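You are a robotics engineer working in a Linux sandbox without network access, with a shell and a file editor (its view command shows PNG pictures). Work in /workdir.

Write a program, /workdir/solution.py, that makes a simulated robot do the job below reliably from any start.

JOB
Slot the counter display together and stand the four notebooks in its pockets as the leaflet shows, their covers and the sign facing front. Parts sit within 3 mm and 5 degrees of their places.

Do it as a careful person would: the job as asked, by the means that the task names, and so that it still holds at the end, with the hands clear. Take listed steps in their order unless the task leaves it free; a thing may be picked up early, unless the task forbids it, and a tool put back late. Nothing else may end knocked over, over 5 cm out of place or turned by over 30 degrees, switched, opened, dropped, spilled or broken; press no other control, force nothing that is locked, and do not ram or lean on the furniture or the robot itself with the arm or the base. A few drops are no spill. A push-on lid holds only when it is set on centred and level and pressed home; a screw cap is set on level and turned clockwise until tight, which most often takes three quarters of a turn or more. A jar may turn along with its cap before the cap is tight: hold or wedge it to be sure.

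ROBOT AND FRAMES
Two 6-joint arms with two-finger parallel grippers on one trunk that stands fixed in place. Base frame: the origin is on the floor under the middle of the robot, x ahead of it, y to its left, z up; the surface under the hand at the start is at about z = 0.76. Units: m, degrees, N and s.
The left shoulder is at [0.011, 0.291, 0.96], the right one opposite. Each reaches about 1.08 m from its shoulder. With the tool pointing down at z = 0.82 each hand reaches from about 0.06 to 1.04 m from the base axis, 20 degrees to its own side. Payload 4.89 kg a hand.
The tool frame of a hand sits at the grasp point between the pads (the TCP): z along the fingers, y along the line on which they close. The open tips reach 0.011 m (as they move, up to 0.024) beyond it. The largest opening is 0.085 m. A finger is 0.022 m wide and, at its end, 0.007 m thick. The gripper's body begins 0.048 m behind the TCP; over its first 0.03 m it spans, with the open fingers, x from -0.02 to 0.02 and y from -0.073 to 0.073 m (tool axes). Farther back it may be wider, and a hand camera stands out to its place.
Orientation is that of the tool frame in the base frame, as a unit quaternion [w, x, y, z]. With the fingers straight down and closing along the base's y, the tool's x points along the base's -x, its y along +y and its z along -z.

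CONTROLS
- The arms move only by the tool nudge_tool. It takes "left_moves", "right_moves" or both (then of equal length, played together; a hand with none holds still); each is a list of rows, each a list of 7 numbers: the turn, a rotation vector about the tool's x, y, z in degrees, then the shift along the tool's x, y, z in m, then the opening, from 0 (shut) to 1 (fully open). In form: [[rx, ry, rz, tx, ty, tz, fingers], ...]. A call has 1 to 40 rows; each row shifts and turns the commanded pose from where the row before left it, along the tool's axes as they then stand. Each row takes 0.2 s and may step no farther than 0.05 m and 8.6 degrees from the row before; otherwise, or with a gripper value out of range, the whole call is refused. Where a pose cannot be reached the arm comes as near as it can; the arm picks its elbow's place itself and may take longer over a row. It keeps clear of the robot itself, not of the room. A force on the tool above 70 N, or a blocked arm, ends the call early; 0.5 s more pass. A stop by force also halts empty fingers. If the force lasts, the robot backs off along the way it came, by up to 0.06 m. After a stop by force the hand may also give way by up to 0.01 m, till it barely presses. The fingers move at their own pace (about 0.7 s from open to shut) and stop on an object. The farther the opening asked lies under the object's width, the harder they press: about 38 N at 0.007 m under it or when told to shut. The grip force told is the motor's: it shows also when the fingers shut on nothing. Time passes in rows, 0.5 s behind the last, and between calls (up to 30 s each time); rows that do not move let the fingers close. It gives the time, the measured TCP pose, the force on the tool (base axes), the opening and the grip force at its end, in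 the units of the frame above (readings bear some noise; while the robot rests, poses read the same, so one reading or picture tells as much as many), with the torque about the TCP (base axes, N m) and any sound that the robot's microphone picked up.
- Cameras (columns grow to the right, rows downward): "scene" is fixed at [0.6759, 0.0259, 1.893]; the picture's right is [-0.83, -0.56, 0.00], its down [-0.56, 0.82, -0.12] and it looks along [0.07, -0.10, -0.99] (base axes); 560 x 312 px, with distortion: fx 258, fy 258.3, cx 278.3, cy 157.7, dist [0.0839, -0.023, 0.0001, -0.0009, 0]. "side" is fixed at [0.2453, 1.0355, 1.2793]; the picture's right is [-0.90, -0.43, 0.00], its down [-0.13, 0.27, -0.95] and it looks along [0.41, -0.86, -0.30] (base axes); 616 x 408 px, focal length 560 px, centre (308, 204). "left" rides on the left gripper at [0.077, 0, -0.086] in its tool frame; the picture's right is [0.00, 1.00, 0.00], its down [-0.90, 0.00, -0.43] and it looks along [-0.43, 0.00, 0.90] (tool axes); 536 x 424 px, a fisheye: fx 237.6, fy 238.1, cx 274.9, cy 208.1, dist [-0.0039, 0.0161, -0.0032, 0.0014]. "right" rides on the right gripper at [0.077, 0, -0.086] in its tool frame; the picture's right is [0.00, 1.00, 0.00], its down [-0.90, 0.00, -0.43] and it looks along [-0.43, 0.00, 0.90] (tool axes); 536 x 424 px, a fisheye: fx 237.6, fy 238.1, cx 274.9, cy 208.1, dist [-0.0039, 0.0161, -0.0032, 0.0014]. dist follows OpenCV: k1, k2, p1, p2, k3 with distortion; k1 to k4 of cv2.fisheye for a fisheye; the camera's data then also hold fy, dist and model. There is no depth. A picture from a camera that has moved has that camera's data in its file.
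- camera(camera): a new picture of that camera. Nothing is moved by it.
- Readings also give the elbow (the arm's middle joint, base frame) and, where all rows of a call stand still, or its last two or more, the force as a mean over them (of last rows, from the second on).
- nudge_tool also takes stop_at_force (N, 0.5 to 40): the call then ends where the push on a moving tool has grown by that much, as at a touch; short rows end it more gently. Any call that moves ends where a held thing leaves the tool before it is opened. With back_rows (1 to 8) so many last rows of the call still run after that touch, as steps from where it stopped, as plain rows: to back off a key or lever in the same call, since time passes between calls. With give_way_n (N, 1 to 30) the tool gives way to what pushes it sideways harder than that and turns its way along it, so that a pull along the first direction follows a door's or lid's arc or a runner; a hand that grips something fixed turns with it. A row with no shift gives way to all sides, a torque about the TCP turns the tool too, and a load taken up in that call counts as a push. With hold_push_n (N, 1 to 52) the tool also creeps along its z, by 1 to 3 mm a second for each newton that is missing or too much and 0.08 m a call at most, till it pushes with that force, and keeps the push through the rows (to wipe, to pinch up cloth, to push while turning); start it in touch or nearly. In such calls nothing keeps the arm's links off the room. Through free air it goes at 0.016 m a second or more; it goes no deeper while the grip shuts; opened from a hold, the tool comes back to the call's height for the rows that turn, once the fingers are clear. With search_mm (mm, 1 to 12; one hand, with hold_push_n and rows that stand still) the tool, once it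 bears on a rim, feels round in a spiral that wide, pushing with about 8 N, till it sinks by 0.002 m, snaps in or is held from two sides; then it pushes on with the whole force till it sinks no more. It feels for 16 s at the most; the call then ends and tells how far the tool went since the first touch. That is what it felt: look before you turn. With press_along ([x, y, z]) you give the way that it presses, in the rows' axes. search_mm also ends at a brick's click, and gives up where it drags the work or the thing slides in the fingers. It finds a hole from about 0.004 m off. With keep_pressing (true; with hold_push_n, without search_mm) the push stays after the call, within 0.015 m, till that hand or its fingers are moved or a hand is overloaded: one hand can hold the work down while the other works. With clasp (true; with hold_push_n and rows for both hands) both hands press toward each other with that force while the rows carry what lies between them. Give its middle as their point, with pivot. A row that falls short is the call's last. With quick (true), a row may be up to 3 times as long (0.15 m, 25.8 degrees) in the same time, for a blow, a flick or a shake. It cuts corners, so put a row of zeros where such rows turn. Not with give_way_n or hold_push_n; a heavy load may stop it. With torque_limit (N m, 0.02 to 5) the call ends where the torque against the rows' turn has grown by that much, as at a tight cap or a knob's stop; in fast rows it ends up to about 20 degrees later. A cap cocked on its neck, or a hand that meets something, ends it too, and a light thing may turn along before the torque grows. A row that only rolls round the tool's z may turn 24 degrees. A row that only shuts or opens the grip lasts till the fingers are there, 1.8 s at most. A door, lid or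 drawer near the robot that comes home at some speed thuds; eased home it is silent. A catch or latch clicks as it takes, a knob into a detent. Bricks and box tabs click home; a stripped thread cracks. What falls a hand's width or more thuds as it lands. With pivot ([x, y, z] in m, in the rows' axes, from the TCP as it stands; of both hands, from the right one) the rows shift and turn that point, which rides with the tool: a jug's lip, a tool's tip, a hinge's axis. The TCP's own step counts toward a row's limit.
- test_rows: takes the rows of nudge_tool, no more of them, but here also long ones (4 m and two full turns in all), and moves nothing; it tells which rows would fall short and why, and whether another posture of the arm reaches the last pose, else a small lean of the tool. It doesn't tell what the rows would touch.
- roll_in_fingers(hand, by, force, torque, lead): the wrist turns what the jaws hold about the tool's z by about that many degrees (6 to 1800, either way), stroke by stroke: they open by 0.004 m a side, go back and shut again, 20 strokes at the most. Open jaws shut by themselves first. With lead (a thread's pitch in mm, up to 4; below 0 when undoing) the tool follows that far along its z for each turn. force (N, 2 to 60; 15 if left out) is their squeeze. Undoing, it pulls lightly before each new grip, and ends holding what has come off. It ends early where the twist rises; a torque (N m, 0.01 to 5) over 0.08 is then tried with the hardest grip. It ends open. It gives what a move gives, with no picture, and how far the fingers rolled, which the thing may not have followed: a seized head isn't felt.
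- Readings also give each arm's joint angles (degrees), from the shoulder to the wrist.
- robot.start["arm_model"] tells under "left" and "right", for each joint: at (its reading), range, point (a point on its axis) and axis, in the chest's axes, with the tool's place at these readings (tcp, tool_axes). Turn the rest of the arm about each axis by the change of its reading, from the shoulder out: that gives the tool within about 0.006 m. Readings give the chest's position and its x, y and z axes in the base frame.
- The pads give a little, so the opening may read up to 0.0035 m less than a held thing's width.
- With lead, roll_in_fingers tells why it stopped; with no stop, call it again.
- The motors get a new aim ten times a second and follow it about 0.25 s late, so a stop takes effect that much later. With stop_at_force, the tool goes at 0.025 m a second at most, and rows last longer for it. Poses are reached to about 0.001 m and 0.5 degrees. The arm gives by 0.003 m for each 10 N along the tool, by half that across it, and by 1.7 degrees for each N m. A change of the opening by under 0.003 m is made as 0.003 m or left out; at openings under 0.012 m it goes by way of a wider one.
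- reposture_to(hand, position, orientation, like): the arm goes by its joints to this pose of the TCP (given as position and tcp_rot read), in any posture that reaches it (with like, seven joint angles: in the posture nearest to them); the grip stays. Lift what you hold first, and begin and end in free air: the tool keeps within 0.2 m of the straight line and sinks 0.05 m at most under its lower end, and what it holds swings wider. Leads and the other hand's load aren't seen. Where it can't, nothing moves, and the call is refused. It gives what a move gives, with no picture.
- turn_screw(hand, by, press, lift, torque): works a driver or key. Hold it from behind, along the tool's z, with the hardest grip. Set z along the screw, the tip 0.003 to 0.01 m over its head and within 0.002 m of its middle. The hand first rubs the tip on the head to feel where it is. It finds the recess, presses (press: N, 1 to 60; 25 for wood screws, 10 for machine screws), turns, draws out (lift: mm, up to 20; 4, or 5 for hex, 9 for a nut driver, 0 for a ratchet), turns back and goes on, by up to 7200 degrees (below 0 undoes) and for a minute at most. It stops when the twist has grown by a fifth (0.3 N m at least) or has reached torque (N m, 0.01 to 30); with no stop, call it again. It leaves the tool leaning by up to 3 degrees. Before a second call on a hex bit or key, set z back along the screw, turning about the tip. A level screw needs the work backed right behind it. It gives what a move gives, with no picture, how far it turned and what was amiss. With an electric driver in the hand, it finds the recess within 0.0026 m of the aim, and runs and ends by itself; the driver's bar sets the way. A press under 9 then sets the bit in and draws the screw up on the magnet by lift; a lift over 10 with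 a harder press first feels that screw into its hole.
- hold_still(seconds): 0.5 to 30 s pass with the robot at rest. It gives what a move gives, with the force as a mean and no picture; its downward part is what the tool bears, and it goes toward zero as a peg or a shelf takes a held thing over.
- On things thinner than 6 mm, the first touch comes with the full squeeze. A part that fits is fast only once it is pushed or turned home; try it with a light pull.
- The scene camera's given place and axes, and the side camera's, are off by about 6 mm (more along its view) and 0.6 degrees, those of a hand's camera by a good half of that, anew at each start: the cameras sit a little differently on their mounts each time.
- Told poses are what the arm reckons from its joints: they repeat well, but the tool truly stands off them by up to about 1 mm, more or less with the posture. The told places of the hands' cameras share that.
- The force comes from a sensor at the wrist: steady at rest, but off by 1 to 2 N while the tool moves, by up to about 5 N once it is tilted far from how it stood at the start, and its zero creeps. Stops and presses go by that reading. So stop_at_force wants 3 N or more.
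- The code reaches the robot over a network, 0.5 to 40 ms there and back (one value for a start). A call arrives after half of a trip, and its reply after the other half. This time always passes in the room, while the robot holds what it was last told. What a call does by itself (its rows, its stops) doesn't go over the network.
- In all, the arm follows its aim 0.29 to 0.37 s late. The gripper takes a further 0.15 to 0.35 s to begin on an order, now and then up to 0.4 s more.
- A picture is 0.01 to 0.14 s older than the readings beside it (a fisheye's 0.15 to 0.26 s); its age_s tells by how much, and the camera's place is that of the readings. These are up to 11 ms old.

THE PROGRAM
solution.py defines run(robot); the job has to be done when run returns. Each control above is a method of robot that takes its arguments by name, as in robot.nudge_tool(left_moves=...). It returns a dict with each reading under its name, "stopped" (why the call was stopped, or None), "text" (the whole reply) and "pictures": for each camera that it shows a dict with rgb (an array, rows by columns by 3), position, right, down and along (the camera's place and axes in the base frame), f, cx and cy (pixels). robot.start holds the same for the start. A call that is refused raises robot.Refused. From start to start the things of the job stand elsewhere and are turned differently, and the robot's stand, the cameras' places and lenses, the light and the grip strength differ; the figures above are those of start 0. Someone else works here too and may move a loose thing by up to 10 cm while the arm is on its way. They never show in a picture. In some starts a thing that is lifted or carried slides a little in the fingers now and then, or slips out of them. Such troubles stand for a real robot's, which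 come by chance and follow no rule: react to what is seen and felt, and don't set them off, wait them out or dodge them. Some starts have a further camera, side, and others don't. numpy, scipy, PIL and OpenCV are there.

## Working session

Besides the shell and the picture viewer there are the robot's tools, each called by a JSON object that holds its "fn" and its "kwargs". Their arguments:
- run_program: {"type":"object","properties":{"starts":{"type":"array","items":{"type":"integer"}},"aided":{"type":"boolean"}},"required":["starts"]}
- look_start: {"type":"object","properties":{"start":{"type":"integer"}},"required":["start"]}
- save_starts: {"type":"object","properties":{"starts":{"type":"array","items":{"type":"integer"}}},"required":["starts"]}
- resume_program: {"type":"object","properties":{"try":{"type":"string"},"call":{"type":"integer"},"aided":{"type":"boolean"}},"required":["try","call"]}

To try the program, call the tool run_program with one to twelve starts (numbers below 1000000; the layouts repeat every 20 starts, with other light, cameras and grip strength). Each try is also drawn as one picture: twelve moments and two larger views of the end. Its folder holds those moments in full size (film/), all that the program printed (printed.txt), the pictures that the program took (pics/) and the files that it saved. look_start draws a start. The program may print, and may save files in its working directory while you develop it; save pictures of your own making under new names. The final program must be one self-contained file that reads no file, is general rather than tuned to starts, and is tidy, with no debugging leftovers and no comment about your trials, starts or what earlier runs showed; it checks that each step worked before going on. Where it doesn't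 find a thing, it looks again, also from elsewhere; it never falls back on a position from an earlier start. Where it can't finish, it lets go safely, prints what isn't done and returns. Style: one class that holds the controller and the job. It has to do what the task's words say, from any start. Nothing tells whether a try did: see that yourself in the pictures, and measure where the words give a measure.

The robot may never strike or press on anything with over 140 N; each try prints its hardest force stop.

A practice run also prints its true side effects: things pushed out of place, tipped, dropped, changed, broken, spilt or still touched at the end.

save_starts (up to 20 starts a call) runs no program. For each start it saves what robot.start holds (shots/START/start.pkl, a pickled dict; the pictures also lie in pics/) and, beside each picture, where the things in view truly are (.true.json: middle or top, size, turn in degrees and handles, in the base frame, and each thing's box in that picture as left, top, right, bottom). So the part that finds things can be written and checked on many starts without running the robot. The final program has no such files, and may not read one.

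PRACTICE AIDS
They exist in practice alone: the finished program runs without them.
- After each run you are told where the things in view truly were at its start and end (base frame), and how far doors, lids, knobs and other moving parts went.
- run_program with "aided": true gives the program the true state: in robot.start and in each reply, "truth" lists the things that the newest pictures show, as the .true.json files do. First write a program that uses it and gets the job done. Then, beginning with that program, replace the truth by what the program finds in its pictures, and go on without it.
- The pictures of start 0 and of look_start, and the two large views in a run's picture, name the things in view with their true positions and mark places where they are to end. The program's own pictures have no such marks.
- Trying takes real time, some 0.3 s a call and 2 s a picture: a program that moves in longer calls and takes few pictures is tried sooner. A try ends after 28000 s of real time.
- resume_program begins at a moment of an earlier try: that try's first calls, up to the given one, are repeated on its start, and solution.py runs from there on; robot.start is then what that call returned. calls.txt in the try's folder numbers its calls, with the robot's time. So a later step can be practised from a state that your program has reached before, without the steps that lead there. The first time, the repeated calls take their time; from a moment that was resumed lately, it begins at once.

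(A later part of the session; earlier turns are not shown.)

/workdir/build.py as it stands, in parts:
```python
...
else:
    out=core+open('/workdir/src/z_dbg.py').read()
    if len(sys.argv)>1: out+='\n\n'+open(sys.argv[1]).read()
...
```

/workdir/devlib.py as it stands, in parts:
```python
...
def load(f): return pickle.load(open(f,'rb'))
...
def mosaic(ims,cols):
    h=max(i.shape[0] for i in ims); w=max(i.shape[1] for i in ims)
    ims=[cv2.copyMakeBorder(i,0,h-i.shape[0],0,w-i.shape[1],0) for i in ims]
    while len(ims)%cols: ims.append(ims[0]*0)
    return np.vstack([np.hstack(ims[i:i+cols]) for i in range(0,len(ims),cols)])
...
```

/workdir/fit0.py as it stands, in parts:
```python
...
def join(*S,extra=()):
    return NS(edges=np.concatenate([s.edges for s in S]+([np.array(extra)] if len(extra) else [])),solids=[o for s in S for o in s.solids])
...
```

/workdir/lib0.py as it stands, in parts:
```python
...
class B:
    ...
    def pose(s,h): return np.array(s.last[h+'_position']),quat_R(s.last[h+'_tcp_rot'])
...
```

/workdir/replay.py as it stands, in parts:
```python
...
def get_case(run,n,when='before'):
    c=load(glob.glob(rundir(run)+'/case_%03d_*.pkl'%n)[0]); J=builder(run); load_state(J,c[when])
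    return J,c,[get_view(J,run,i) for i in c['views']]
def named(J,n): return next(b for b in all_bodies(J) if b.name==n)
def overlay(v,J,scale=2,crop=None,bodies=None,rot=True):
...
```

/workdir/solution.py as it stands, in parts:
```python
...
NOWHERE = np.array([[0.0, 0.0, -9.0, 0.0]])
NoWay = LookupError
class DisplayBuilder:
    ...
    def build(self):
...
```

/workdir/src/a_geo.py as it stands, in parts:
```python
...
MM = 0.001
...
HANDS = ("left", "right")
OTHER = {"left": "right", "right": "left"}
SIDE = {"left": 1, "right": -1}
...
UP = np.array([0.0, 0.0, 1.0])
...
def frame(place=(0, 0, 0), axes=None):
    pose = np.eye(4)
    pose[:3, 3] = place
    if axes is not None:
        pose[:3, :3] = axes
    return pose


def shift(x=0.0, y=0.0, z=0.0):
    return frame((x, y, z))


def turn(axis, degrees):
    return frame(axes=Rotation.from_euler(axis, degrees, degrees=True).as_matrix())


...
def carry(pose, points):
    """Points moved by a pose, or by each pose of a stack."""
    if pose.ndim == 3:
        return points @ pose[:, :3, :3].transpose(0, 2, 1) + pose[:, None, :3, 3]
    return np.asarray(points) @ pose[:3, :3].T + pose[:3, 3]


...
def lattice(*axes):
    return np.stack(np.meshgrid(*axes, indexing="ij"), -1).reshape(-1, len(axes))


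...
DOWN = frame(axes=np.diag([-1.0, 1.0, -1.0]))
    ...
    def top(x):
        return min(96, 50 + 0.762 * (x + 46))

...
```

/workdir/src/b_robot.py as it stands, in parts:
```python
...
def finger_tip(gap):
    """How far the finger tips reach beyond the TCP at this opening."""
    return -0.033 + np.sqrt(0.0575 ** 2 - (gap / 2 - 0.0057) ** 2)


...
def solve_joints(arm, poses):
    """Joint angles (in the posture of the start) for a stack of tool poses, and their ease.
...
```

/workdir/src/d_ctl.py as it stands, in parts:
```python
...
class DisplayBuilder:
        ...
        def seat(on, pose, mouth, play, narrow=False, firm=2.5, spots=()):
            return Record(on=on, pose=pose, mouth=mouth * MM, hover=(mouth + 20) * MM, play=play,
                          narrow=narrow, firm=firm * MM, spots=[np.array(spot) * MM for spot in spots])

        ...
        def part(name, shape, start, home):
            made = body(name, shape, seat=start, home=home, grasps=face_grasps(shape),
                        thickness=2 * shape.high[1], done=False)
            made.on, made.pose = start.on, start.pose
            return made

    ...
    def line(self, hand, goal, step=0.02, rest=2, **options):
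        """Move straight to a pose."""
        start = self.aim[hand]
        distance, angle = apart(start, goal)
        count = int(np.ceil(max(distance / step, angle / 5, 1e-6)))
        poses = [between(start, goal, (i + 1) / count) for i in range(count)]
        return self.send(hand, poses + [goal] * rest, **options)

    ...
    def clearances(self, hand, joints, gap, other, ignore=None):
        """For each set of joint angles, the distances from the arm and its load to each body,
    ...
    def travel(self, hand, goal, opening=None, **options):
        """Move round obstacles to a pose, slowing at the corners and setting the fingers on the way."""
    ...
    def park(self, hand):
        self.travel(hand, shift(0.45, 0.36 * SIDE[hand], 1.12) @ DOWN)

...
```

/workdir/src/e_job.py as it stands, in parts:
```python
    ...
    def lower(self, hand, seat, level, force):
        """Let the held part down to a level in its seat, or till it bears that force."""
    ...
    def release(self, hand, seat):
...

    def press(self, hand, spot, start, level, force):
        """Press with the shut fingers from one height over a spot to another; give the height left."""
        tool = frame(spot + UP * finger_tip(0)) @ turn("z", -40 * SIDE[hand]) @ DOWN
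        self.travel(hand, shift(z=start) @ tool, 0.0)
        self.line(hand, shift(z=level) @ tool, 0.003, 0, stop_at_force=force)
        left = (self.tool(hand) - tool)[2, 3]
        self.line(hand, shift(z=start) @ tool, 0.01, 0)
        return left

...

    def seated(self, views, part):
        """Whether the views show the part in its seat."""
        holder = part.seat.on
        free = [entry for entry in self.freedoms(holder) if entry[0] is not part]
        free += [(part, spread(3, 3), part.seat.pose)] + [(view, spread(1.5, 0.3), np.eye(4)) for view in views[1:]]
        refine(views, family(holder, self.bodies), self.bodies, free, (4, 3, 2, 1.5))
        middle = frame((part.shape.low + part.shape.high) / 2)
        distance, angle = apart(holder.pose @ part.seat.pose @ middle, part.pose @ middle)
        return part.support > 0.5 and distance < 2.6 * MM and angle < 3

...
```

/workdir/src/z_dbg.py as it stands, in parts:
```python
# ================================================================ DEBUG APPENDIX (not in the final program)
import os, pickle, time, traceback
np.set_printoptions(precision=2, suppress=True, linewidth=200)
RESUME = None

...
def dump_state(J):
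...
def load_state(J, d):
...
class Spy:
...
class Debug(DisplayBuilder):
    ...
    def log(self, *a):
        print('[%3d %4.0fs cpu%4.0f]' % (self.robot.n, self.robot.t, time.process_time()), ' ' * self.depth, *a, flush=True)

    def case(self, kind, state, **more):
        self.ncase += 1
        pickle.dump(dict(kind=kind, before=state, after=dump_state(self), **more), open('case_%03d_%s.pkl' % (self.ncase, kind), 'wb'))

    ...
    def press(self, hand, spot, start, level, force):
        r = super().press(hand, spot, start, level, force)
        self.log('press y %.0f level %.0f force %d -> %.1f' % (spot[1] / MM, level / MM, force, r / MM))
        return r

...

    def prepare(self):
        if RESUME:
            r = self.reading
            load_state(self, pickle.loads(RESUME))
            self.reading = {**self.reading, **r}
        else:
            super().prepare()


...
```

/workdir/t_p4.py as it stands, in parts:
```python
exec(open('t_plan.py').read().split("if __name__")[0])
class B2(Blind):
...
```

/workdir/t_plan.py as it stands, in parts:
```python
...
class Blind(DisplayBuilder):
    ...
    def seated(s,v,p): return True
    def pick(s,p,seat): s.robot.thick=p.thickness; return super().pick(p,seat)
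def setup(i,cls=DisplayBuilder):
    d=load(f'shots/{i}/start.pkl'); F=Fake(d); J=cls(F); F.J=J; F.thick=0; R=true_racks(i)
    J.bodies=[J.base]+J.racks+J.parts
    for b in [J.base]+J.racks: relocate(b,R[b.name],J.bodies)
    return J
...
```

```bash
cd /workdir && python3 - <<'EOF'
t=open('t_plan.py').read()
t=t.replace("    def pick(s,p,seat)","    def lower(s,h,seat,level,force): super().lower(h,seat,max(level,0),force)\n    def release(s,h,seat): s.robot.thick=0; super().release(h,seat)\n    def pick(s,p,seat)")
open('t_plan.py','w').write(t)
EOF
(python3 t_plan.py 0 1 2 3 4 5 6 7 8 9 > v/p1.txt 2>&1 &  python3 t_plan.py 10 11 12 13 14 15 16 17 18 19 > v/p2.txt 2>&1; wait); cut -c1-420 v/p1.txt v/p2.txt
```

```text
Traceback (most recent call last):
  File "/workdir/t_plan.py", line 46, in <module>
    J.move(p,p.home)
    ~~~~~~^^^^^^^^^^
  File "<string>", line 1400, in move
  File "<string>", line 1379, in press_home
  File "<string>", line 1366, in press
  File "<string>", line 953, in travel
  File "<string>", line 854, in send
  File "/workdir/t_plan.py", line 12, in nudge_tool
    assert np.linalg.norm(r[:3])<8.6 and np.linalg.norm(r[3:6])<0.05,r
           ^^^^^^^^^^^^^^^^^^^^^^^^^^^^^^^^^^^^^^^^^^^^^^^^^^^^^^^^^
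AssertionError: [-0.0005427765121481479, -0.0027626677435854327, -1.2917300967328655e-08, -0.05827191829582212, 0.011441308046331866, -0.01290619368258461, 0.0]
10 [0.8  0.02]  R0,-19/15 c0.4| R6,-11/0 c0.2| R6,-15/0 c0.1| L20,0/0 c0.3| L20,3/0 c0.6| [sign L0,0/0 c0.0] L0,3/0 c0.6| R0,0/0 c0.1| R0,-7/-15f c0.3| R0,0/-15 c0.5| R0,0/-30 c0.6| L-20,-19/30 c0.4| calls 228 rows 2744 ease -2 16s
11 [ 0.75 -0.03]  R12,-7/0 c0.1| R12,-7/0 c0.1| R6,-15/0 c0.1| L20,0/0 c0.3| L20,3/0 c0.6| [sign L0,0/0 c0.0] L0,3/0 c0.6| R0,0/0 c0.1| R0,0/0f c0.1| R0,0/0 c0.3| R0,0/0f c0.3| L-20,-36/15 c0.3| calls 229 rows 2780 ease -1 19s
12 [0.75 0.07]  R12,-7/15 c0.3| R12,-7/0 c0.1| FAIL middle cheek the right hand finds no place to look from calls 23 rows 268 ease -2 69s
13 [0.7  0.12]  R12,-7/15 c0.3| R12,-7/0 c0.1| R6,-15/0 c0.1| L20,0/0 c0.3| L20,3/0 c0.7| [sign L0,0/0 c0.1] L0,3/0 c0.6| R0,0/0f c0.1| R0,-4/-15f c0.2| R0,0/0f c0.2| R0,0/-15f c0.6| L0,0/0 c0.1| calls 228 rows 2698 ease -1 15s
14 [0.75 0.02]  R0,-19/30 c0.4| R12,-7/0 c0.1| R6,-15/0 c0.1| L-20,0/0f c0.4| L-20,3/0f c0.7| [sign L0,-47/0f c0.2] L0,3/0f c0.6| R0,-4/0f c0.1| R0,-11/0f c0.1| R0,0/0f c0.2| R0,0/-15f c0.5| L0,-36/15f c0.2| calls 228 rows 2834 ease -1 17s
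15 [0.75 0.02]  R0,-15/45 c0.5| R12,-7/0 c0.1| R6,-15/0 c0.1| L-20,0/0f c0.4| L20,3/0 c0.7| [sign L0,-47/0f c0.2] L0,3/0 c0.6| R0,0/0f c0.1| R0,-11/0f c0.1| R0,0/0f c0.3| R0,0/-15f c0.5| L0,-11/15f c0.2| calls 228 rows 2823 ease -1 18s
Traceback (most recent call last):
  File "/workdir/t_plan.py", line 46, in <module>
    J.move(p,p.home)
    ~~~~~~^^^^^^^^^^
  File "<string>", line 1400, in move
  File "<string>", line 1379, in press_home
  File "<string>", line 1366, in press
  File "<string>", line 953, in travel
  File "<string>", line 854, in send
  File "/workdir/t_plan.py", line 12, in nudge_tool
    assert np.linalg.norm(r[:3])<8.6 and np.linalg.norm(r[3:6])<0.05,r
           ^^^^^^^^^^^^^^^^^^^^^^^^^^^^^^^^^^^^^^^^^^^^^^^^^^^^^^^^^
AssertionError: [0.00016383757205285876, -0.0006506624460677072, -1.6137980390273393e-09, -0.09246433218767847, -0.01869074988414815, -0.019660532889881677, 0.0]
```

```bash
cd /workdir && cat > t_press.py <<'EOF'
import sys; sys.argv=sys.argv[:1]
exec(open('t_plan.py').read().split("if __name__")[0])
for i in range(0,20):
    J=setup(i); out='%2d %s '%(i,J.base.pose[:2,3].round(2))
    for p in J.parts:
        if not p.home.spots or 'middle' in p.name or 'medium' in p.name: continue
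        sp=carry(J.base.pose@p.home.pose,np.array(p.home.spots)); out+=p.name[:7]+':'
        for h in HANDS:
            for lean in (0,-90) if p.name=='sign' else (0,):
                best=[]
                for yaw in (-40,0,40):
                    T=np.array([frame(s+UP*((0.0242 if lean==0 else 0.011)+dz))@turn('z',yaw*SIDE[h])@turn('y',lean)@DOWN for s in sp for dz in (0,0.05)])
                    best.append(solve_joints(J.arms[h],T)[1].min())
                out+=h[0]+'%s'%np.array(best).astype(int)
        out+=' '
    print(out)
EOF
python3 t_press.py
```

```text
 0 [ 0.85 -0.08] left ch:l[-1 -1 -1]r[-1 -1 -1] right c:l[-1 -1 -1]r[39 39 39] low pan:l[-1 -1 -1]r[32 32 32] tall pa:l[-1 -1 -1]r[-1 -1 -1] sign:l[-1 -1 -1]l[40 14 -1]r[-1 -1 -1]r[35 46 -1] 
 1 [ 0.75 -0.03] left ch:l[56 56 56]r[31 31 31] right c:l[-1 -1 -1]r[63 63 63] low pan:l[41 41 41]r[53 53 53] tall pa:l[23 23 23]r[39 39 39] sign:l[-1 -1 -1]l[39 40 -1]r[-1 -1 -1]r[37 38 -2] 
 2 [ 0.8  -0.08] left ch:l[34 34 34]r[22 22 22] right c:l[-1 -1 -1]r[55 55 55] low pan:l[-1 -1 -1]r[49 49 49] tall pa:l[-1 -1 -1]r[33 33 33] sign:l[-1 -1 -1]l[46 35 -1]r[-1 -1 -1]r[35 40  2] 
 3 [0.75 0.02] left ch:l[62 62 62]r[10 10 10] right c:l[28 28 28]r[58 58 58] low pan:l[51 51 51]r[43 43 43] tall pa:l[37 37 37]r[26 26 26] sign:l[-1 -1 -1]l[37 39 -1]r[-1 -1 -1]r[39 41 -1] 
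 4 [0.8  0.07] left ch:l[54 54 54]r[-1 -1 -1] right c:l[18 18 18]r[36 36 36] low pan:l[47 47 47]r[-1 -1 -1] tall pa:l[30 30 30]r[-1 -1 -1] sign:l[-1 -1 -1]l[36 41 -1]r[-1 -1 -1]r[46 38 -1] 
 5 [ 0.8  -0.03] left ch:l[42 42 42]r[-1 -1 -1] right c:l[-1 -1 -1]r[50 50 50] low pan:l[23 23 23]r[39 39 39] tall pa:l[-1 -1 -1]r[18 18 18] sign:l[-1 -1 -1]l[44 43 -1]r[-1 -1 -1]r[39 43 -1] 
 6 [0.75 0.02] left ch:l[62 62 62]r[10 10 10] right c:l[28 28 28]r[58 58 58] low pan:l[51 51 51]r[43 43 43] tall pa:l[37 37 37]r[26 26 26] sign:l[-1 -1 -1]l[37 39 -1]r[-1 -1 -1]r[39 41 -1] 
 7 [0.7  0.12] left ch:l[77 77 77]r[-1 -1 -1] right c:l[61 61 61]r[56 56 56] low pan:l[68 68 68]r[31 31 31] tall pa:l[66 66 66]r[-1 -1 -1] sign:l[44 44 44]l[29 28  0]r[-1 -1 -1]r[39 32 -3] 
 8 [0.85 0.12] left ch:l[43 43 43]r[-1 -1 -1] right c:l[-1 -1 -1]r[-1 -1 -1] low pan:l[40 40 40]r[-1 -1 -1] tall pa:l[18 18 18]r[-1 -1 -1] sign:l[-1 -1 -1]l[31 44 -1]r[-1 -1 -1]r[34 -1 -1] 
 9 [ 0.75 -0.03] left ch:l[56 56 56]r[30 30 30] right c:l[-1 -1 -1]r[63 63 63] low pan:l[41 41 41]r[53 53 53] tall pa:l[23 23 23]r[39 39 39] sign:l[-1 -1 -1]l[39 40 -1]r[-1 -1 -1]r[37 38 -2] 
10 [0.8  0.02] left ch:l[49 49 49]r[-1 -1 -1] right c:l[-1 -1 -1]r[44 44 44] low pan:l[37 37 37]r[26 26 26] tall pa:l[14 14 14]r[-1 -1 -1] sign:l[-1 -1 -1]l[40 44 -1]r[-1 -1 -1]r[44 43 -1] 
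11 [ 0.75 -0.03] left ch:l[56 56 56]r[30 30 30] right c:l[-1 -1 -1]r[63 63 63] low pan:l[41 41 41]r[53 53 53] tall pa:l[23 23 23]r[39 39 39] sign:l[-1 -1 -1]l[39 40 -1]r[-1 -1 -1]r[37 38 -2] 
12 [0.75 0.07] left ch:l[66 66 66]r[-1 -1 -1] right c:l[40 40 40]r[51 51 51] low pan:l[59 59 59]r[30 30 30] tall pa:l[47 47 47]r[-1 -1 -1] sign:l[9 9 9]l[35 36  0]r[-1 -1 -1]r[41 38 -1] 
13 [0.7  0.12] left ch:l[77 77 77]r[-1 -1 -1] right c:l[61 61 61]r[56 56 56] low pan:l[68 68 68]r[31 31 31] tall pa:l[66 66 66]r[-1 -1 -1] sign:l[44 44 44]l[29 28  0]r[-1 -1 -1]r[39 32 -3] 
14 [0.75 0.02] left ch:l[62 62 62]r[10 10 10] right c:l[28 28 28]r[58 58 58] low pan:l[51 51 51]r[43 43 43] tall pa:l[37 37 37]r[26 26 26] sign:l[-1 -1 -1]l[37 39 -1]r[-1 -1 -1]r[39 41 -1] 
15 [0.75 0.02] left ch:l[62 62 62]r[10 10 10] right c:l[27 27 27]r[58 58 58] low pan:l[51 51 51]r[43 43 43] tall pa:l[37 37 37]r[26 26 26] sign:l[-1 -1 -1]l[37 39 -1]r[-1 -1 -1]r[39 41 -1] 
16 [0.85 0.07] left ch:l[38 38 38]r[-1 -1 -1] right c:l[-1 -1 -1]r[3 3 3] low pan:l[30 30 30]r[-1 -1 -1] tall pa:l[-1 -1 -1]r[-1 -1 -1] sign:l[-1 -1 -1]l[36 46 -1]r[-1 -1 -1]r[41 20 -1] 
17 [0.7  0.12] left ch:l[77 77 77]r[-1 -1 -1] right c:l[61 61 61]r[56 56 56] low pan:l[68 68 68]r[31 31 31] tall pa:l[66 66 66]r[-1 -1 -1] sign:l[44 44 44]l[29 28  0]r[-1 -1 -1]r[39 32 -3] 
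18 [0.8  0.02] left ch:l[49 49 49]r[-1 -1 -1] right c:l[-1 -1 -1]r[44 44 44] low pan:l[37 37 37]r[26 26 26] tall pa:l[14 14 14]r[-1 -1 -1] sign:l[-1 -1 -1]l[40 44 -1]r[-1 -1 -1]r[44 43 -1] 
19 [ 0.8  -0.03] left ch:l[42 42 42]r[-1 -1 -1] right c:l[-1 -1 -1]r[50 50 50] low pan:l[23 23 23]r[39 39 39] tall pa:l[-1 -1 -1]r[18 18 18] sign:l[-1 -1 -1]l[45 42 -1]r[-1 -1 -1]r[39 43 -1] 
```

```bash
cd /workdir && python3 - <<'EOF'
e=open('src/e_job.py').read()
a=e.index("    def press(self"); b=e.index("    def seated(")
e=e[:a]+'''    def pressing_poses(self, hand, part, rise):
        """Tool poses that set the lowest edge of the shut finger tips across the part's spots."""
        spots = carry(part.seat.on.pose @ part.seat.pose, np.array(part.seat.spots))
        for lean, yaw in lattice((-10, -25, -40, -55), (-35, -20, -55)):
            tool = turn("z", yaw * SIDE[hand]) @ turn("y", lean) @ DOWN @ shift(-0.011, 0, -finger_tip(0))
            tools = np.array([frame(spot + UP * height) @ tool for height in (0, rise) for spot in spots])
            joints, ease = solve_joints(self.arms[hand], tools)
            if ease.min() > 20 and self.clearances(hand, joints, 0.0, NOWHERE, part).min() > 4 * MM:
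                return tools[:len(spots)]
        raise NoWay(f"the {hand} hand cannot press on the {part.name}")

    def press(self, hand, tool, start, level, force):
        """Press from one height over a tool pose to another; give the height that is left."""
        self.travel(hand, shift(z=start) @ tool, 0.0)
        self.line(hand, shift(z=level) @ tool, 0.003, 0, stop_at_force=force)
        left = (self.tool(hand) - tool)[2, 3]
        self.line(hand, shift(z=start) @ tool, 0.01, 0)
        return left

    def press_home(self, hand, part):
        """Press a part down, end by end in short stages, till it stands on the base."""
        height = max(0.0, self.height(part, part.seat))
        start, levels = 2 * height + 0.015, np.arange(height - 8 * MM, 0, -8 * MM)
        tools = self.pressing_poses(hand, part, start)
        self.park(OTHER[hand])
        for level, force in [(level, 20) for level in levels] + [(-0.02, 14), (-0.025, 26), (-0.03, 40)]:
            heights = [self.press(hand, tool, start, level, force) for tool in tools]
            if level < 0 and max(heights) < 2 * MM:
                return
        raise RuntimeError(f"the {part.name} does not go home")

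'''+e[b:]
open('src/e_job.py','w').write(e)
z=open('src/z_dbg.py').read()
z=z.replace("spot[1] / MM","spot[1, 3] / MM")
open('src/z_dbg.py','w').write(z)
EOF
(python3 t_plan.py 0 1 2 3 4 5 6 7 8 9 > v/p1.txt 2>&1 &  python3 t_plan.py 10 11 12 13 14 15 16 17 18 19 > v/p2.txt 2>&1; wait); cut -c1-420 v/p1.txt v/p2.txt
```

```text
0 [ 0.85 -0.08]  R12,-7/15 c0.3| R6,-11/0 c0.2| R6,-15/0 c0.1| L-30,0/15 c0.6| L10,3/30 c1.1| L-110,3/45 c1.8| R0,0/0f c0.1| R0,-7/-15f c0.3| R0,0/-15 c0.5| R0,0/-30 c0.6| L-100,-60/45 c1.0| calls 212 rows 2641 ease 14 15s
1 [ 0.75 -0.03]  R12,-7/0 c0.1| R12,-7/0 c0.1| R6,-15/0 c0.1| L20,0/0 c0.3| L20,3/0 c0.7| [sign L0,-47/0f c0.3] L0,3/0 c0.6| R0,-7/0f c0.1| R0,0/0f c0.1| R0,0/0f c0.2| R0,0/0f c0.3| L-20,-36/15 c0.3| calls 228 rows 2759 ease 11 17s
2 [ 0.8  -0.08]  R6,-11/0 c0.2| R12,-7/0 c0.1| R6,-15/0 c0.1| L-20,0/0 c0.3| L-50,3/0 c0.8| [sign L0,-47/0 c0.1] L-30,3/15 c1.0| R0,0/0f c0.1| R0,0/0f c0.1| R0,0/0f c0.3| R0,0/-15f c0.5| R10,-11/-30f c0.6| calls 228 rows 2773 ease 20 14s
3 [0.75 0.02]  R12,-7/15 c0.3| R12,-7/0 c0.1| R6,-15/0 c0.1| L20,0/0 c0.4| L20,3/0 c0.7| [sign L0,-47/0f c0.3] L0,3/0 c0.6| R0,0/0 c0.1| R0,-11/0f c0.1| R0,0/0 c0.3| R12,0/0f c0.8| L0,-15/15f c0.2| calls 228 rows 2893 ease 10 19s
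4 [0.8  0.07]  L12,-7/0 c0.3| R12,-7/15 c0.3| R6,-15/0 c0.1| L-20,0/0f c0.4| L-20,3/0f c0.7| [sign L0,-47/0f c0.2] L0,3/0f c0.6| R0,-7/-15f c0.2| R0,-4/-30f c0.3| R0,0/-30f c0.6| R0,0/-45 c0.8| L0,-19/30f c0.3| calls 231 rows 2921 ease 13 20s
5 [ 0.8  -0.03]  R12,-7/15 c0.3| R12,-7/0 c0.1| R6,-15/0 c0.1| L20,0/0 c0.3| L-20,3/0 c0.6| [sign L0,0/0 c0.0] L-50,3/0 c0.8| R0,0/0 c0.1| R0,-11/0 c0.6| R0,0/0 c0.3| [orange notebook R0,-23/45 c1.0] R0,0/-30 c0.6| L0,-4/45f c0.6| calls 243 rows 2909 ease 22 22s
6 [0.75 0.02]  R12,-7/15 c0.3| R12,-7/0 c0.1| R6,-15/0 c0.1| L20,0/0 c0.3| L20,3/0 c0.7| [sign L0,0/0 c0.1] L0,3/0 c0.6| R0,-7/0f c0.1| R0,-11/0f c0.1| R0,0/0f c0.3| R0,0/-15f c0.5| L0,-7/15 c0.2| calls 228 rows 2665 ease 10 18s
7 [0.7  0.12]  R12,-7/15 c0.3| R12,-7/0 c0.1| R6,-15/0 c0.1| L20,0/0 c0.4| L20,3/0 c0.7| [sign L0,-47/0f c0.1] L0,3/0 c0.6| R0,0/0f c0.1| R0,-4/-15f c0.2| R0,0/0f c0.2| R0,0/-15f c0.6| L0,0/0f c0.1| calls 229 rows 2798 ease 12 21s
8 [0.85 0.12]  L0,-19/15 c0.6| R0,-19/30 c0.4| R6,-15/15 c0.2| L20,0/0 c0.3| L20,3/0 c0.6| [sign L0,0/0 c0.1] L-10,3/0 c0.6| R0,-7/-30f c0.5| R6,-4/-45 c1.0| R0,0/-45f c0.7| [orange notebook R0,0/0f c0.1] L0,0/45 c0.9| L0,-4/45f c0.6| calls 245 rows 3037 ease 15 21s
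9 [ 0.75 -0.03]  R12,-7/0 c0.1| R12,-7/0 c0.1| R6,-15/0 c0.1| L20,0/0 c0.3| L20,3/0 c0.6| [sign L0,0/0 c0.0] L0,3/0 c0.6| R0,0/0f c0.1| R0,0/0f c0.1| R0,0/0f c0.3| R0,0/0f c0.3| L-20,-36/15 c0.3| calls 228 rows 2614 ease 13 17s
10 [0.8  0.02]  R0,-19/15 c0.4| R6,-11/0 c0.2| R6,-15/0 c0.1| L20,0/0 c0.3| L20,3/0 c0.6| [sign L0,0/0 c0.0] L0,3/0 c0.6| R0,0/0 c0.1| R0,-7/-15f c0.3| R0,0/-15 c0.5| R0,0/-30 c0.6| L-20,-19/30 c0.4| calls 228 rows 2729 ease 16 17s
11 [ 0.75 -0.03]  R12,-7/0 c0.1| R12,-7/0 c0.1| R6,-15/0 c0.1| L20,0/0 c0.3| L20,3/0 c0.6| [sign L0,0/0 c0.0] L0,3/0 c0.6| R0,0/0 c0.1| R0,0/0f c0.1| R0,0/0 c0.3| R0,0/0f c0.3| L-20,-36/15 c0.3| calls 229 rows 2757 ease 13 19s
12 [0.75 0.07]  R12,-7/15 c0.3| R12,-7/0 c0.1| R12,-7/0 c0.1| L20,0/0 c0.4| L20,3/0 c0.7| [sign L0,-47/0f c0.3] L0,3/0 c0.6| R0,0/0f c0.1| R0,-4/-15f c0.2| R0,0/0f c0.3| R0,0/-30f c0.6| L0,-36/0 c0.1| calls 227 rows 2814 ease 22 18s
13 [0.7  0.12]  R12,-7/15 c0.3| R12,-7/0 c0.1| R6,-15/0 c0.1| L20,0/0 c0.3| L20,3/0 c0.7| [sign L0,0/0 c0.1] L0,3/0 c0.6| R0,0/0f c0.1| R0,-4/-15f c0.2| R0,0/0f c0.2| R0,0/-15f c0.6| L0,0/0 c0.1| calls 228 rows 2686 ease 25 18s
14 [0.75 0.02]  R0,-19/30 c0.4| R12,-7/0 c0.1| R6,-15/0 c0.1| L-20,0/0f c0.4| L-20,3/0f c0.7| [sign L0,-47/0f c0.2] L0,3/0f c0.6| R0,-4/0f c0.1| R0,-11/0f c0.1| R0,0/0f c0.2| R0,0/-15f c0.5| L0,-36/15f c0.2| calls 228 rows 2808 ease 15 19s
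15 [0.75 0.02]  R0,-15/45 c0.5| R12,-7/0 c0.1| R6,-15/0 c0.1| L-20,0/0f c0.4| L20,3/0 c0.7| [sign L0,-47/0f c0.2] L0,3/0 c0.6| R0,0/0f c0.1| R0,-11/0f c0.1| R0,0/0f c0.3| R0,0/-15f c0.5| L0,-11/15f c0.2| calls 228 rows 2808 ease 9 20s
16 [0.85 0.07]  R0,-19/45 c0.4| R0,-19/30 c0.4| R6,-15/15 c0.2| L20,0/0 c0.3| L-20,3/0 c0.7| [sign L0,-47/0 c0.1] L-60,3/0 c0.9| R0,-4/-30 c0.4| R0,-4/-45 c0.6| R0,0/-45 c0.7| R-30,0/-45 c2.0| L0,-4/45f c0.8| calls 227 rows 2788 ease 10 19s
17 [0.7  0.12]  R12,-7/15 c0.3| R12,-7/0 c0.1| R12,-7/0 c0.2| L-20,0/0f c0.4| L-20,3/0f c0.7| [sign L0,-47/0f c0.2] L0,3/0f c0.6| R0,0/0f c0.0| R0,-4/-15f c0.2| R0,0/0f c0.2| R0,0/-15f c0.6| L0,0/0f c0.1| calls 228 rows 2798 ease 25 21s
18 [0.8  0.02]  R0,-19/15 c0.4| R6,-11/0 c0.2| R6,-15/0 c0.1| L20,0/0 c0.3| L20,3/0 c0.7| [sign L0,0/0 c0.1] L0,3/0 c0.6| R0,-4/0f c0.1| R0,-7/-15f c0.2| R0,0/-15f c0.5| R0,0/-30f c0.6| L-10,-19/30f c0.4| calls 227 rows 2749 ease 21 19s
19 [ 0.8  -0.03]  R12,-7/15 c0.3| R12,-7/0 c0.1| R6,-15/0 c0.1| L20,0/0 c0.3| L-20,3/0 c0.7| [sign L0,0/0 c0.3] L-50,3/0 c0.8| R0,0/0 c0.1| R0,-4/-15 c0.2| R0,0/0 c0.3| R0,0/-30 c0.6| L0,-4/45f c0.5| calls 228 rows 2771 ease 13 20s
```

```bash
cd /workdir && cat > build.py <<'EOF'
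import sys,glob,pickle,os
core=''.join(open(f).read() for f in sorted(glob.glob('/workdir/src/[a-y]_*.py')))
if len(sys.argv)>1 and sys.argv[1]=='final': out=core
else:
    out=core+open('/workdir/src/z_dbg.py').read()
    if len(sys.argv)>1 and sys.argv[1]=='resume':
        run=os.path.basename(sorted(glob.glob('/workdir/runs/%s*'%sys.argv[2]))[-1])
        out+='\n\ndef run(robot):\n    J = resumed(robot, %r, %r)\n    J.prepare = lambda: None\n    guarded(J)\n'%(run,'state_%03d.pkl'%int(sys.argv[3]))
        print(run)
    elif len(sys.argv)>1: out+='\n\n'+open(sys.argv[1]).read()
compile(out,'solution.py','exec'); open('/workdir/solution.py','w').write(out); print(len(out.splitlines()),'lines')
EOF
python3 - <<'EOF'
z=open('src/z_dbg.py').read()
a=z.index("    def prepare(self):")
z=z[:a]+'''
def guarded(J):
    try:
        J.build()
    except Exception:
        print(traceback.format_exc())
    pickle.dump(dump_state(J), open('state_end.pkl', 'wb'))
    J.log('END')
    sys.stdout.flush()
    open('log.txt', 'w').write('\\n'.join(LOG) + '\\n')


def run(robot):
    pickle.dump({k: v for k, v in robot.start.items()}, open('start.pkl', 'wb'))
    guarded(Debug(Spy(robot)))


def resumed(robot, run, state):
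    start = pickle.load(open('/workdir/runs/%s/start.pkl' % run, 'rb'))
    spy = Spy(robot)
    spy.start = start
    J = Debug(spy)
    pickle.dump(start, open('start.pkl', 'wb'))
    d = pickle.load(open('/workdir/runs/%s/%s' % (run, state), 'rb'))
    load_state(J, d.get('after', d))
    if state.startswith('state_') and state[6:9].isdigit():
        spy.n = int(state[6:9])
    return J
'''
z=z.replace("import os, pickle, time, traceback","import os, pickle, sys, time, traceback").replace("RESUME = None","LOG = []")
z=z.replace("""        print('[%3d %4.0fs cpu%4.0f]' % (self.robot.n, self.robot.t, time.process_time()), ' ' * self.depth, *a, flush=True)""",
"""        line = '[%3d %4.0fs] ' % (self.robot.n, self.robot.t) + ' '.join(map(str, a))
        LOG.append(line)
        if '!!!' in line or line.endswith('END'):
            print(line[:200], flush=True)""")
open('src/z_dbg.py','w').write(z)
EOF
python3 build.py resume 011 147
```

```text
011_start9
1640 lines
```

{"fn": "resume_program", "kwargs": {"try": "runs/011_start9", "call": 147, "aided": true}}

```text
start 9: the program ran to its end; ended at 870 s after 235 calls; force stops 0; side effects: none; picture: runs/012_start9/film.png
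truly, at the start (base frame, m): plywood cheek middle [0.8, -0.2, 0.816], turned -85.0 degrees; plywood cheek middle [0.803, -0.239, 0.816], turned -85.0 degrees; plywood cheek middle [0.806, -0.279, 0.816], turned -85.0 degrees; low cross panel middle [0.657, 0.229, 0.795], turned -56.0 degrees; medium cross panel middle [0.698, 0.257, 0.808], turned -56.0 degrees; tall cross panel middle [0.739, 0.285, 0.82], turned -56.0 degrees; display sign middle [0.778, 0.312, 0.881], turned -56.0 degrees; green display notebook middle [0.749, -0.399, 0.841], turned -88.0 degrees; purple display notebook middle [0.799, -0.397, 0.841], turned -88.0 degrees; red display notebook middle [0.848, -0.395, 0.841], turned -88.0 degrees; orange display notebook middle [0.898, -0.393, 0.841], turned -88.0 degrees; panel holder middle [0.719, 0.271, 0.775], turned -56.0 degrees
truly, at the end (base frame, m): plywood cheek middle [0.75, 0.073, 0.812], turned -90.0 degrees; plywood cheek middle [0.75, -0.03, 0.812], turned -90.0 degrees; plywood cheek middle [0.75, -0.132, 0.812], turned -90.0 degrees; low cross panel middle [0.718, -0.029, 0.808], turned -90.0 degrees; medium cross panel middle [0.734, -0.029, 0.82], turned -90.0 degrees; tall cross panel middle [0.75, -0.03, 0.833], turned -90.0 degrees; display sign middle [0.657, 0.229, 0.88], turned -56.0 degrees; green display notebook middle [0.725, -0.08, 0.853], turned -90.0 degrees; purple display notebook middle [0.74, -0.081, 0.883], turned -90.0 degrees; red display notebook middle [0.726, 0.022, 0.853], turned -90.0 degrees; orange display notebook middle [0.898, -0.393, 0.841], turned -88.0 degrees; display base middle [0.75, -0.029, 0.785], turned -90.0 degrees; cheek holder middle [0.803, -0.242, 0.773], turned -84.0 degrees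; leaflet middle [1.069, -0.001, 0.893], turned -98.0 degrees; notebook holder middle [0.823, -0.396, 0.781], turned -88.0 degrees; panel holder middle [0.719, 0.271, 0.775], turned -56.0 degrees
[382  870s] !!! FAIL RuntimeError('the purple notebook does not sit right')
Traceback (most recent call last):
  File "solution.py", line 1610, in guarded
    J.build()
    ~~~~~~~^^
  File "solution.py", line 1434, in build
    self.move(part, part.home)
    ~~~~~~~~~^^^^^^^^^^^^^^^^^
  File "solution.py", line 1602, in move
    return super().move(part, seat)
           ~~~~~~~~~~~~^^^^^^^^^^^^
  File "solution.py", line 1414, in move
    raise RuntimeError(f"the {part.name} does not sit right")
RuntimeError: the purple notebook does not sit right

[382  870s] END
```

```bash
cd /workdir; cut -c1-230 runs/012_start9/log.txt
```

```text
[147    0s] === MOVE medium panel to base left x 20 z 3 lean 0 flip 0 cost 0.65
[151  314s] locate panel rack True agree [0.86 0.66] sup [0.65 0.86 0.69 0.47] moved [-0.25 -0.11 -0.73] [-0.05 -0.11 -0.04] vs truth [-0.63  0.47 -0.85] yaw 0.2 tilt 0 case 1
[154  322s] locate panel rack True agree [0.9  0.73] sup [0.74 0.76 0.78 0.63] moved [0.26 0.25 0.47] [0.04 0.16 0.05] vs truth [-0.26  0.36 -0.38] yaw 0.3 tilt 0 case 2
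[163  344s] hold medium panel vs seat [-0.55 -0.43 79.31] [-0.16  0.21 -0.09] | in hand [ 0.1  -0.14 -0.44] [-0.1   0.24 -0.06] | holder [-0.09 -0.03 -0.17] [0.01 0.03 0.03] sup 0.72 0.80 case 3
[166  346s] hold medium panel vs seat [-0.94 -0.46 62.14] [-0.33  0.33 -0.12] | in hand [-0.76 -0.07 -0.54] [-0.17  0.12 -0.07] | holder [ 0.29 -0.04  0.03] [ 0.   -0.   -0.04] sup 0.74 0.84 case 4
[167  349s] lower 4 vs seat [-1.35 -0.9  48.73] [-0.17  0.01 -0.12] dF [-0.1  1.1  0.5]
[168  352s] lower 13 vs seat [-0.08 -0.47 24.88] [-0.01  0.17  0.04] dF [ 0.8 -1.9  1. ]
[169  355s] lower 21 vs seat [ 2.98 -0.52 16.8 ] [-0.09 -0.07 -0.12] dF [-0.9  0.2 -4.8]
[170  356s]   send left 3 {} err [-3.98  0.95 -1.29] [-0.12 -0.2   0.04] F [ 0.2  0.  -0.2] gap 12.0  []
[176  374s] press y 46 level 9 force 20 -> 8.8
[179  381s] press y -114 level 9 force 20 -> 9.6
[182  390s]   send left 16 {'stop_at_force': 20} err [-1.34  0.01 -5.37] [ 0.03  0.24 -0.21] F [-2.   0.5  8.7] gap 0.0  []
[183  392s]   send left 5 {} err [0.83 0.28 5.11] [ 0.07  0.35 -0.21] F [ 0.  -0.1 -0.7] gap 0.0  []
[183  392s] press y 46 level 1 force 20 -> 6.3
[186  400s] press y -114 level 1 force 20 -> 1.4
[190  411s] press y 46 level -20 force 14 -> 2.0
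[193  420s] press y -114 level -20 force 14 -> 0.6
[197  432s] press y 46 level -25 force 26 -> 0.1
[200  442s] press y -114 level -25 force 26 -> 0.3
[202  444s] seated medium panel True [ 0.37 -1.14  1.14] [-1.6  -0.38 -0.18] sup 0.72 vs truth [-0.34  0.22  0.88] yaw -0.1 tilt 2 case 5
[202  444s] === MOVE sign to panel rack left x 0 z 0 lean 0 flip 0 cost 0.03
[206  454s] locate panel rack True agree [0.93 0.68] sup [0.73 0.72 0.74] moved [-0.33 -0.56 -0.69] [-0.11  0.02  0.  ] vs truth [-0.88  0.33 -1.07] yaw 0.3 tilt 0 case 6
[209  462s] locate panel rack True agree [0.93 0.74] sup [0.72 0.7  0.82] moved [0.37 0.11 0.32] [-0.02 -0.02 -0.01] vs truth [-0.58  0.09 -0.75] yaw 0.3 tilt 0 case 7
[220  490s] hold sign vs seat [ 0.7  -0.44 42.64] [-0.27 -0.47  0.06] | in hand [0.04 0.19 0.4 ] [-0.02 -0.26  0.1 ] | holder [-0.17  0.6   0.04] [0.1  0.02 0.08] sup 0.86 0.62 case 8
[223  492s] hold sign vs seat [ 0.22  0.33 24.73] [ 0.04 -0.05  0.1 ] | in hand [-0.27  0.01 -0.43] [-0.01  0.03 -0.09] | holder [-0.22 -0.12 -0.15] [-0.03  0.03  0.02] sup 0.80 0.59 case 9
[224  495s] lower 4 vs seat [-0.03  0.12 12.63] [ 0.04 -0.05  0.1 ] dF [ 0.2 -0.1  0. ]
[225  498s] lower 4 vs seat [-0.24  0.14  0.73] [ 0.04 -0.05  0.1 ] dF [-0.2  0.3  1.1]
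[229  502s] seated sign True [0.2  0.09 0.92] [ 0.16 -0.03  0.01] sup 0.83 vs truth [-0.51 -0.04 -0.42] yaw 0.3 tilt 0 case 10
[229  502s] === MOVE tall panel to base left x -10 z 3 lean 0 flip 0 cost 0.66
[234  516s] locate panel rack True agree [0.95 0.74] sup [0.53 0.74 0.81] moved [ 0.09 -0.23 -0.37] [-0.05 -0.05 -0.09] vs truth [-0.56  0.4  -1.15] yaw 0.2 tilt 0 case 11
[237  524s] locate panel rack True agree [0.93 0.73] sup [0.72 0.73 0.67] moved [-0.17  0.16  0.51] [-0.04 -0.    0.08] vs truth [-0.51  0.64 -0.64] yaw 0.3 tilt 0 case 12
[247  548s] hold tall panel vs seat [ 0.84 -0.67 91.22] [-0.39 -0.32  0.17] | in hand [ 0.12 -0.13 -0.73] [-0.15  0.05 -0.03] | holder [-0.05  0.35 -0.21] [-0.05 -0.06 -0.07] sup 0.79 0.71 case 13
[250  550s] hold tall panel vs seat [ 0.58 -0.33 74.71] [ 0.01 -0.34 -0.29] | in hand [-0.01  0.01  0.11] [-0.08  0.    0.02] | holder [ 0.16 -0.32  0.13] [ 0.02 -0.01 -0.01] sup 0.80 0.70 case 14
[251  553s] lower 4 vs seat [ 0.5  -0.11 62.01] [ 0.01 -0.34 -0.29] dF [-0.2  0.1  0.6]
[252  557s] lower 13 vs seat [-0.36  0.23 26.01] [ 0.01 -0.34 -0.29] dF [-0.3  0.5 -0.7]
[253  559s] lower 21 vs seat [-1.27 -0.08 24.57] [-0.16 -0.18 -0.29] dF [-0.8  1.8  2. ]
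[261  582s]   send left 16 {'stop_at_force': 20} err [-0.66  0.84 -5.71] [-0.29 -0.13  0.19] F [-1.4  2.6  8.4] gap 0.0  []
[262  584s]   send left 5 {} err [ 0.43 -0.53  5.24] [ 0.05  0.35 -0.43] F [-0.2  0.4 -0.7] gap 0.0  []
[262  584s] press y 48 level 17 force 20 -> 22.3
[265  592s] press y -112 level 17 force 20 -> 16.7
[268  601s] press y 48 level 9 force 20 -> 9.1
[272  612s] press y -112 level 9 force 20 -> 8.1
[275  622s] press y 48 level 1 force 20 -> 2.5
[278  632s] press y -112 level 1 force 20 -> 1.3
[281  642s] press y 48 level -20 force 14 -> 0.5
[284  653s] press y -112 level -20 force 14 -> 0.2
[286  655s] seated tall panel True [ 0.44 -0.2   1.71] [-0.54 -0.76 -0.34] sup 0.80 vs truth [-0.1   0.16  1.19] yaw -0.4 tilt 1 case 15
[286  655s] === MOVE green notebook to base right x 0 z 0 lean 0 flip 1 cost 0.09
[288  667s]   send right 21 {} err [-2.39 -1.17 -0.58] [ 0.32 -0.16 -0.16] F [-0.1  0.3  0.4] gap 85.2  []
[291  671s] locate notebook rack True agree [0.76 0.69] sup [0.73 0.79 0.62 0.68 0.69] moved [ 1.67  0.29 -0.39] [ 0.02 -0.02  0.49] vs truth [-1.   -0.55 -1.09] yaw 0.8 tilt 0 case 16
[295  681s] locate notebook rack True agree [0.81 0.7 ] sup [0.67 0.71 0.77 0.64 0.85] moved [ 0.06 -0.11  0.3 ] [ 0.05 -0.01 -0.29] vs truth [-1.13 -0.61 -0.79] yaw 0.6 tilt 0 case 17
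[304  704s] hold green notebook vs seat [ -0.68  -0.04 100.71] [ 0.25 -0.34  0.3 ] | in hand [0.37 1.32 0.12] [ 0.47 -0.24  0.24] | holder [ 0.51 -0.63 -0.83] [ 0.03 -0.06  0.07] sup 0.62 0.76 case 18
[307  706s] hold green notebook vs seat [ 0.5  -0.63 82.35] [-0.04  0.14 -0.24] | in hand [-0.03 -0.35 -0.75] [ 0.02  0.17 -0.1 ] | holder [-0.11  0.43 -0.09] [0.01 0.01 0.04] sup 0.66 0.74 case 19
[308  709s] lower 4 vs seat [ 0.72 -1.41 70.35] [-0.04  0.14 -0.24] dF [0.1 0.7 0.1]
[309  712s] lower 4 vs seat [ 0.36 -1.18 54.05] [-0.04  0.14 -0.24] dF [ 0.3 -0.2  0.7]
[310  713s] lower 7 vs seat [ 0.16 -1.18 53.95] [-0.04  0.14 -0.24] dF [-0.2 -0.4  0.3]
[312  713s] hold green notebook vs seat [ 0.02 -1.29 53.25] [-0.25 -0.09 -0.26] | in hand [-0.02 -0.19 -0.79] [-0.18 -0.2   0.04] | holder [-0.09 -0.05 -0.05] [ 0.03 -0.02  0.06] sup 0.72 0.74 case 20
[315  717s] hold green notebook vs seat [-0.15 -1.63 87.24] [-0.24  0.11 -0.28] | in hand [-0.06 -0.38  1.02] [-0.01  0.17 -0.1 ] | holder [-0.16 -0.12 -0.  ] [-0.03  0.02 -0.07] sup 0.72 0.75 case 21
[318  718s] hold green notebook vs seat [-0.09  0.09 83.48] [0.01 0.23 0.35] | in hand [0.12 0.13 0.18] [-0.05  0.12  0.14] | holder [ 0.2  -0.08  0.04] [ 0.   -0.02 -0.01] sup 0.66 0.75 case 22
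[319  722s] lower 4 vs seat [-0.27  0.01 70.08] [0.01 0.23 0.35] dF [-0.1  0.8  0.1]
[320  729s] lower 4 vs seat [-0.32  0.13 -0.52] [0.09 0.15 0.35] dF [ 0.4 -0.9  1.2]
[324  734s] seated green notebook True [-1.12 -0.41 -0.06] [ 0.15 -0.04  0.39] sup 0.77 vs truth [-0.26  0.18 -1.23] yaw 0.5 tilt 0 case 23
[324  734s] === MOVE red notebook to base right x 0 z 0 lean 0 flip 1 cost 0.09
[329  747s] locate notebook rack True agree [0.73 0.71] sup [0.74 0.82 0.69 0.48] moved [0.5  0.95 0.12] [-0.09  0.01  0.13] vs truth [-0.13 -1.07 -0.67] yaw 0.7 tilt 0 case 24
[333  757s] locate notebook rack True agree [0.68 0.67] sup [0.63 0.76 0.78 0.73] moved [ 0.22 -0.31  0.01] [0.02 0.   0.1 ] vs truth [-0.44 -1.31 -0.67] yaw 0.8 tilt 0 case 25
[345  787s] hold red notebook vs seat [-1.09 -1.35 99.71] [-0.04  0.78  0.17] | in hand [-0.53  0.08 -0.4 ] [-0.05  0.5   0.23] | holder [ 0.9  -0.12 -0.15] [-0.01 -0.   -0.05] sup 0.74 0.74 case 26
[348  789s] hold red notebook vs seat [-0.51  0.29 82.95] [0.02 0.03 0.19] | in hand [ 0.2   0.11 -0.16] [ 0.06 -0.29  0.07] | holder [-0.28 -0.02 -0.09] [-0.02  0.    0.04] sup 0.74 0.73 case 27
[349  792s] lower 4 vs seat [-0.69  0.71 70.95] [0.02 0.03 0.19] dF [-0.1 -0.5 -0.5]
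[350  799s] lower 4 vs seat [ 0.03  0.13 -0.25] [0.02 0.03 0.19] dF [-0.1  0.2  1.1]
[354  804s] seated red notebook True [ 1.13 -0.65 -0.08] [-0.24 -0.21  0.22] sup 0.85 vs truth [-0.99 -0.8  -1.47] yaw 0.3 tilt 0 case 28
[354  804s] === MOVE purple notebook to base right x 0 z 0 lean 0 flip 1 cost 0.27
[359  818s] locate notebook rack True agree [0.93 0.72] sup [0.68 0.83 0.61] moved [-0.34 -0.09 -0.67] [ 0.02  0.01 -0.24] vs truth [-0.55 -0.98 -1.34] yaw 0.5 tilt 0 case 29
[362  826s] locate notebook rack True agree [0.9  0.72] sup [0.54 0.82 0.74] moved [-0.42 -0.71 -0.3 ] [-0.05 -0.01 -0.  ] vs truth [-1.26 -0.58 -1.64] yaw 0.5 tilt 0 case 30
[373  852s] hold purple notebook vs seat [-1.04 -0.72 95.26] [-0.19  0.53  0.56] | in hand [ 0.04 -0.06  1.  ] [0.04 0.13 0.16] | holder [ 0.1  -0.16  0.86] [-0.04 -0.01 -0.12] sup 0.68 0.77 case 31
[376  855s] hold purple notebook vs seat [-0.43 -0.69 77.18] [-0.28  0.36  0.11] | in hand [-0.47  0.07 -0.97] [-0.01  0.39  0.1 ] | holder [-0.03 -0.11 -0.11] [-0.01  0.   -0.02] sup 0.73 0.77 case 32
[377  858s] lower 4 vs seat [-0.62 -0.77 65.38] [-0.28  0.36  0.11] dF [-0.2  0.2 -0.2]
[378  865s] lower 4 vs seat [-0.73 -1.17 -0.72] [-0.28  0.36  0.11] dF [-1.   0.   1.2]
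[382  870s] seated purple notebook False [-0.25 -0.47 -3.4 ] [ 0.38 -0.3   0.03] sup 0.77 vs truth [ 0.43  0.26 -4.55] yaw 0.1 tilt 0 case 33
[382  870s] !!! FAIL RuntimeError('the purple notebook does not sit right')
[382  870s] END
```

```bash
cd /workdir && cat > zoom.py <<'EOF'
import sys
a=sys.argv[1:]; sys.argv=sys.argv[:1]
exec(open('/workdir/replay.py').read().split("if __name__")[0])
# zoom.py RUN radius case...   (raw on top, overlay below)
run,r=a[0],int(a[1]); top=[];bot=[]
for n in a[2:]:
    J,c,V=get_case(run,int(n),'after')
    b=named(J,c['body']) if 'body' in c else (J.held[c['hand']].part if J.held.get(c['hand']) else J.base)
    mid=carry(b.pose,(b.shape.low+b.shape.high)/2)
    for v in V:
        s=max(1,int(1600/(2*r*len(V)*len(a[2:]))*10)/10); s=min(s,4)
        top.append(overlay(v,J,s,(mid,r),bodies=[])); bot.append(overlay(v,J,s,(mid,r)))
cv2.imwrite('/workdir/v/o.png',mosaic(top+bot,len(top)))
EOF
python3 zoom.py 012 130 33
```

```text
(no output)
```

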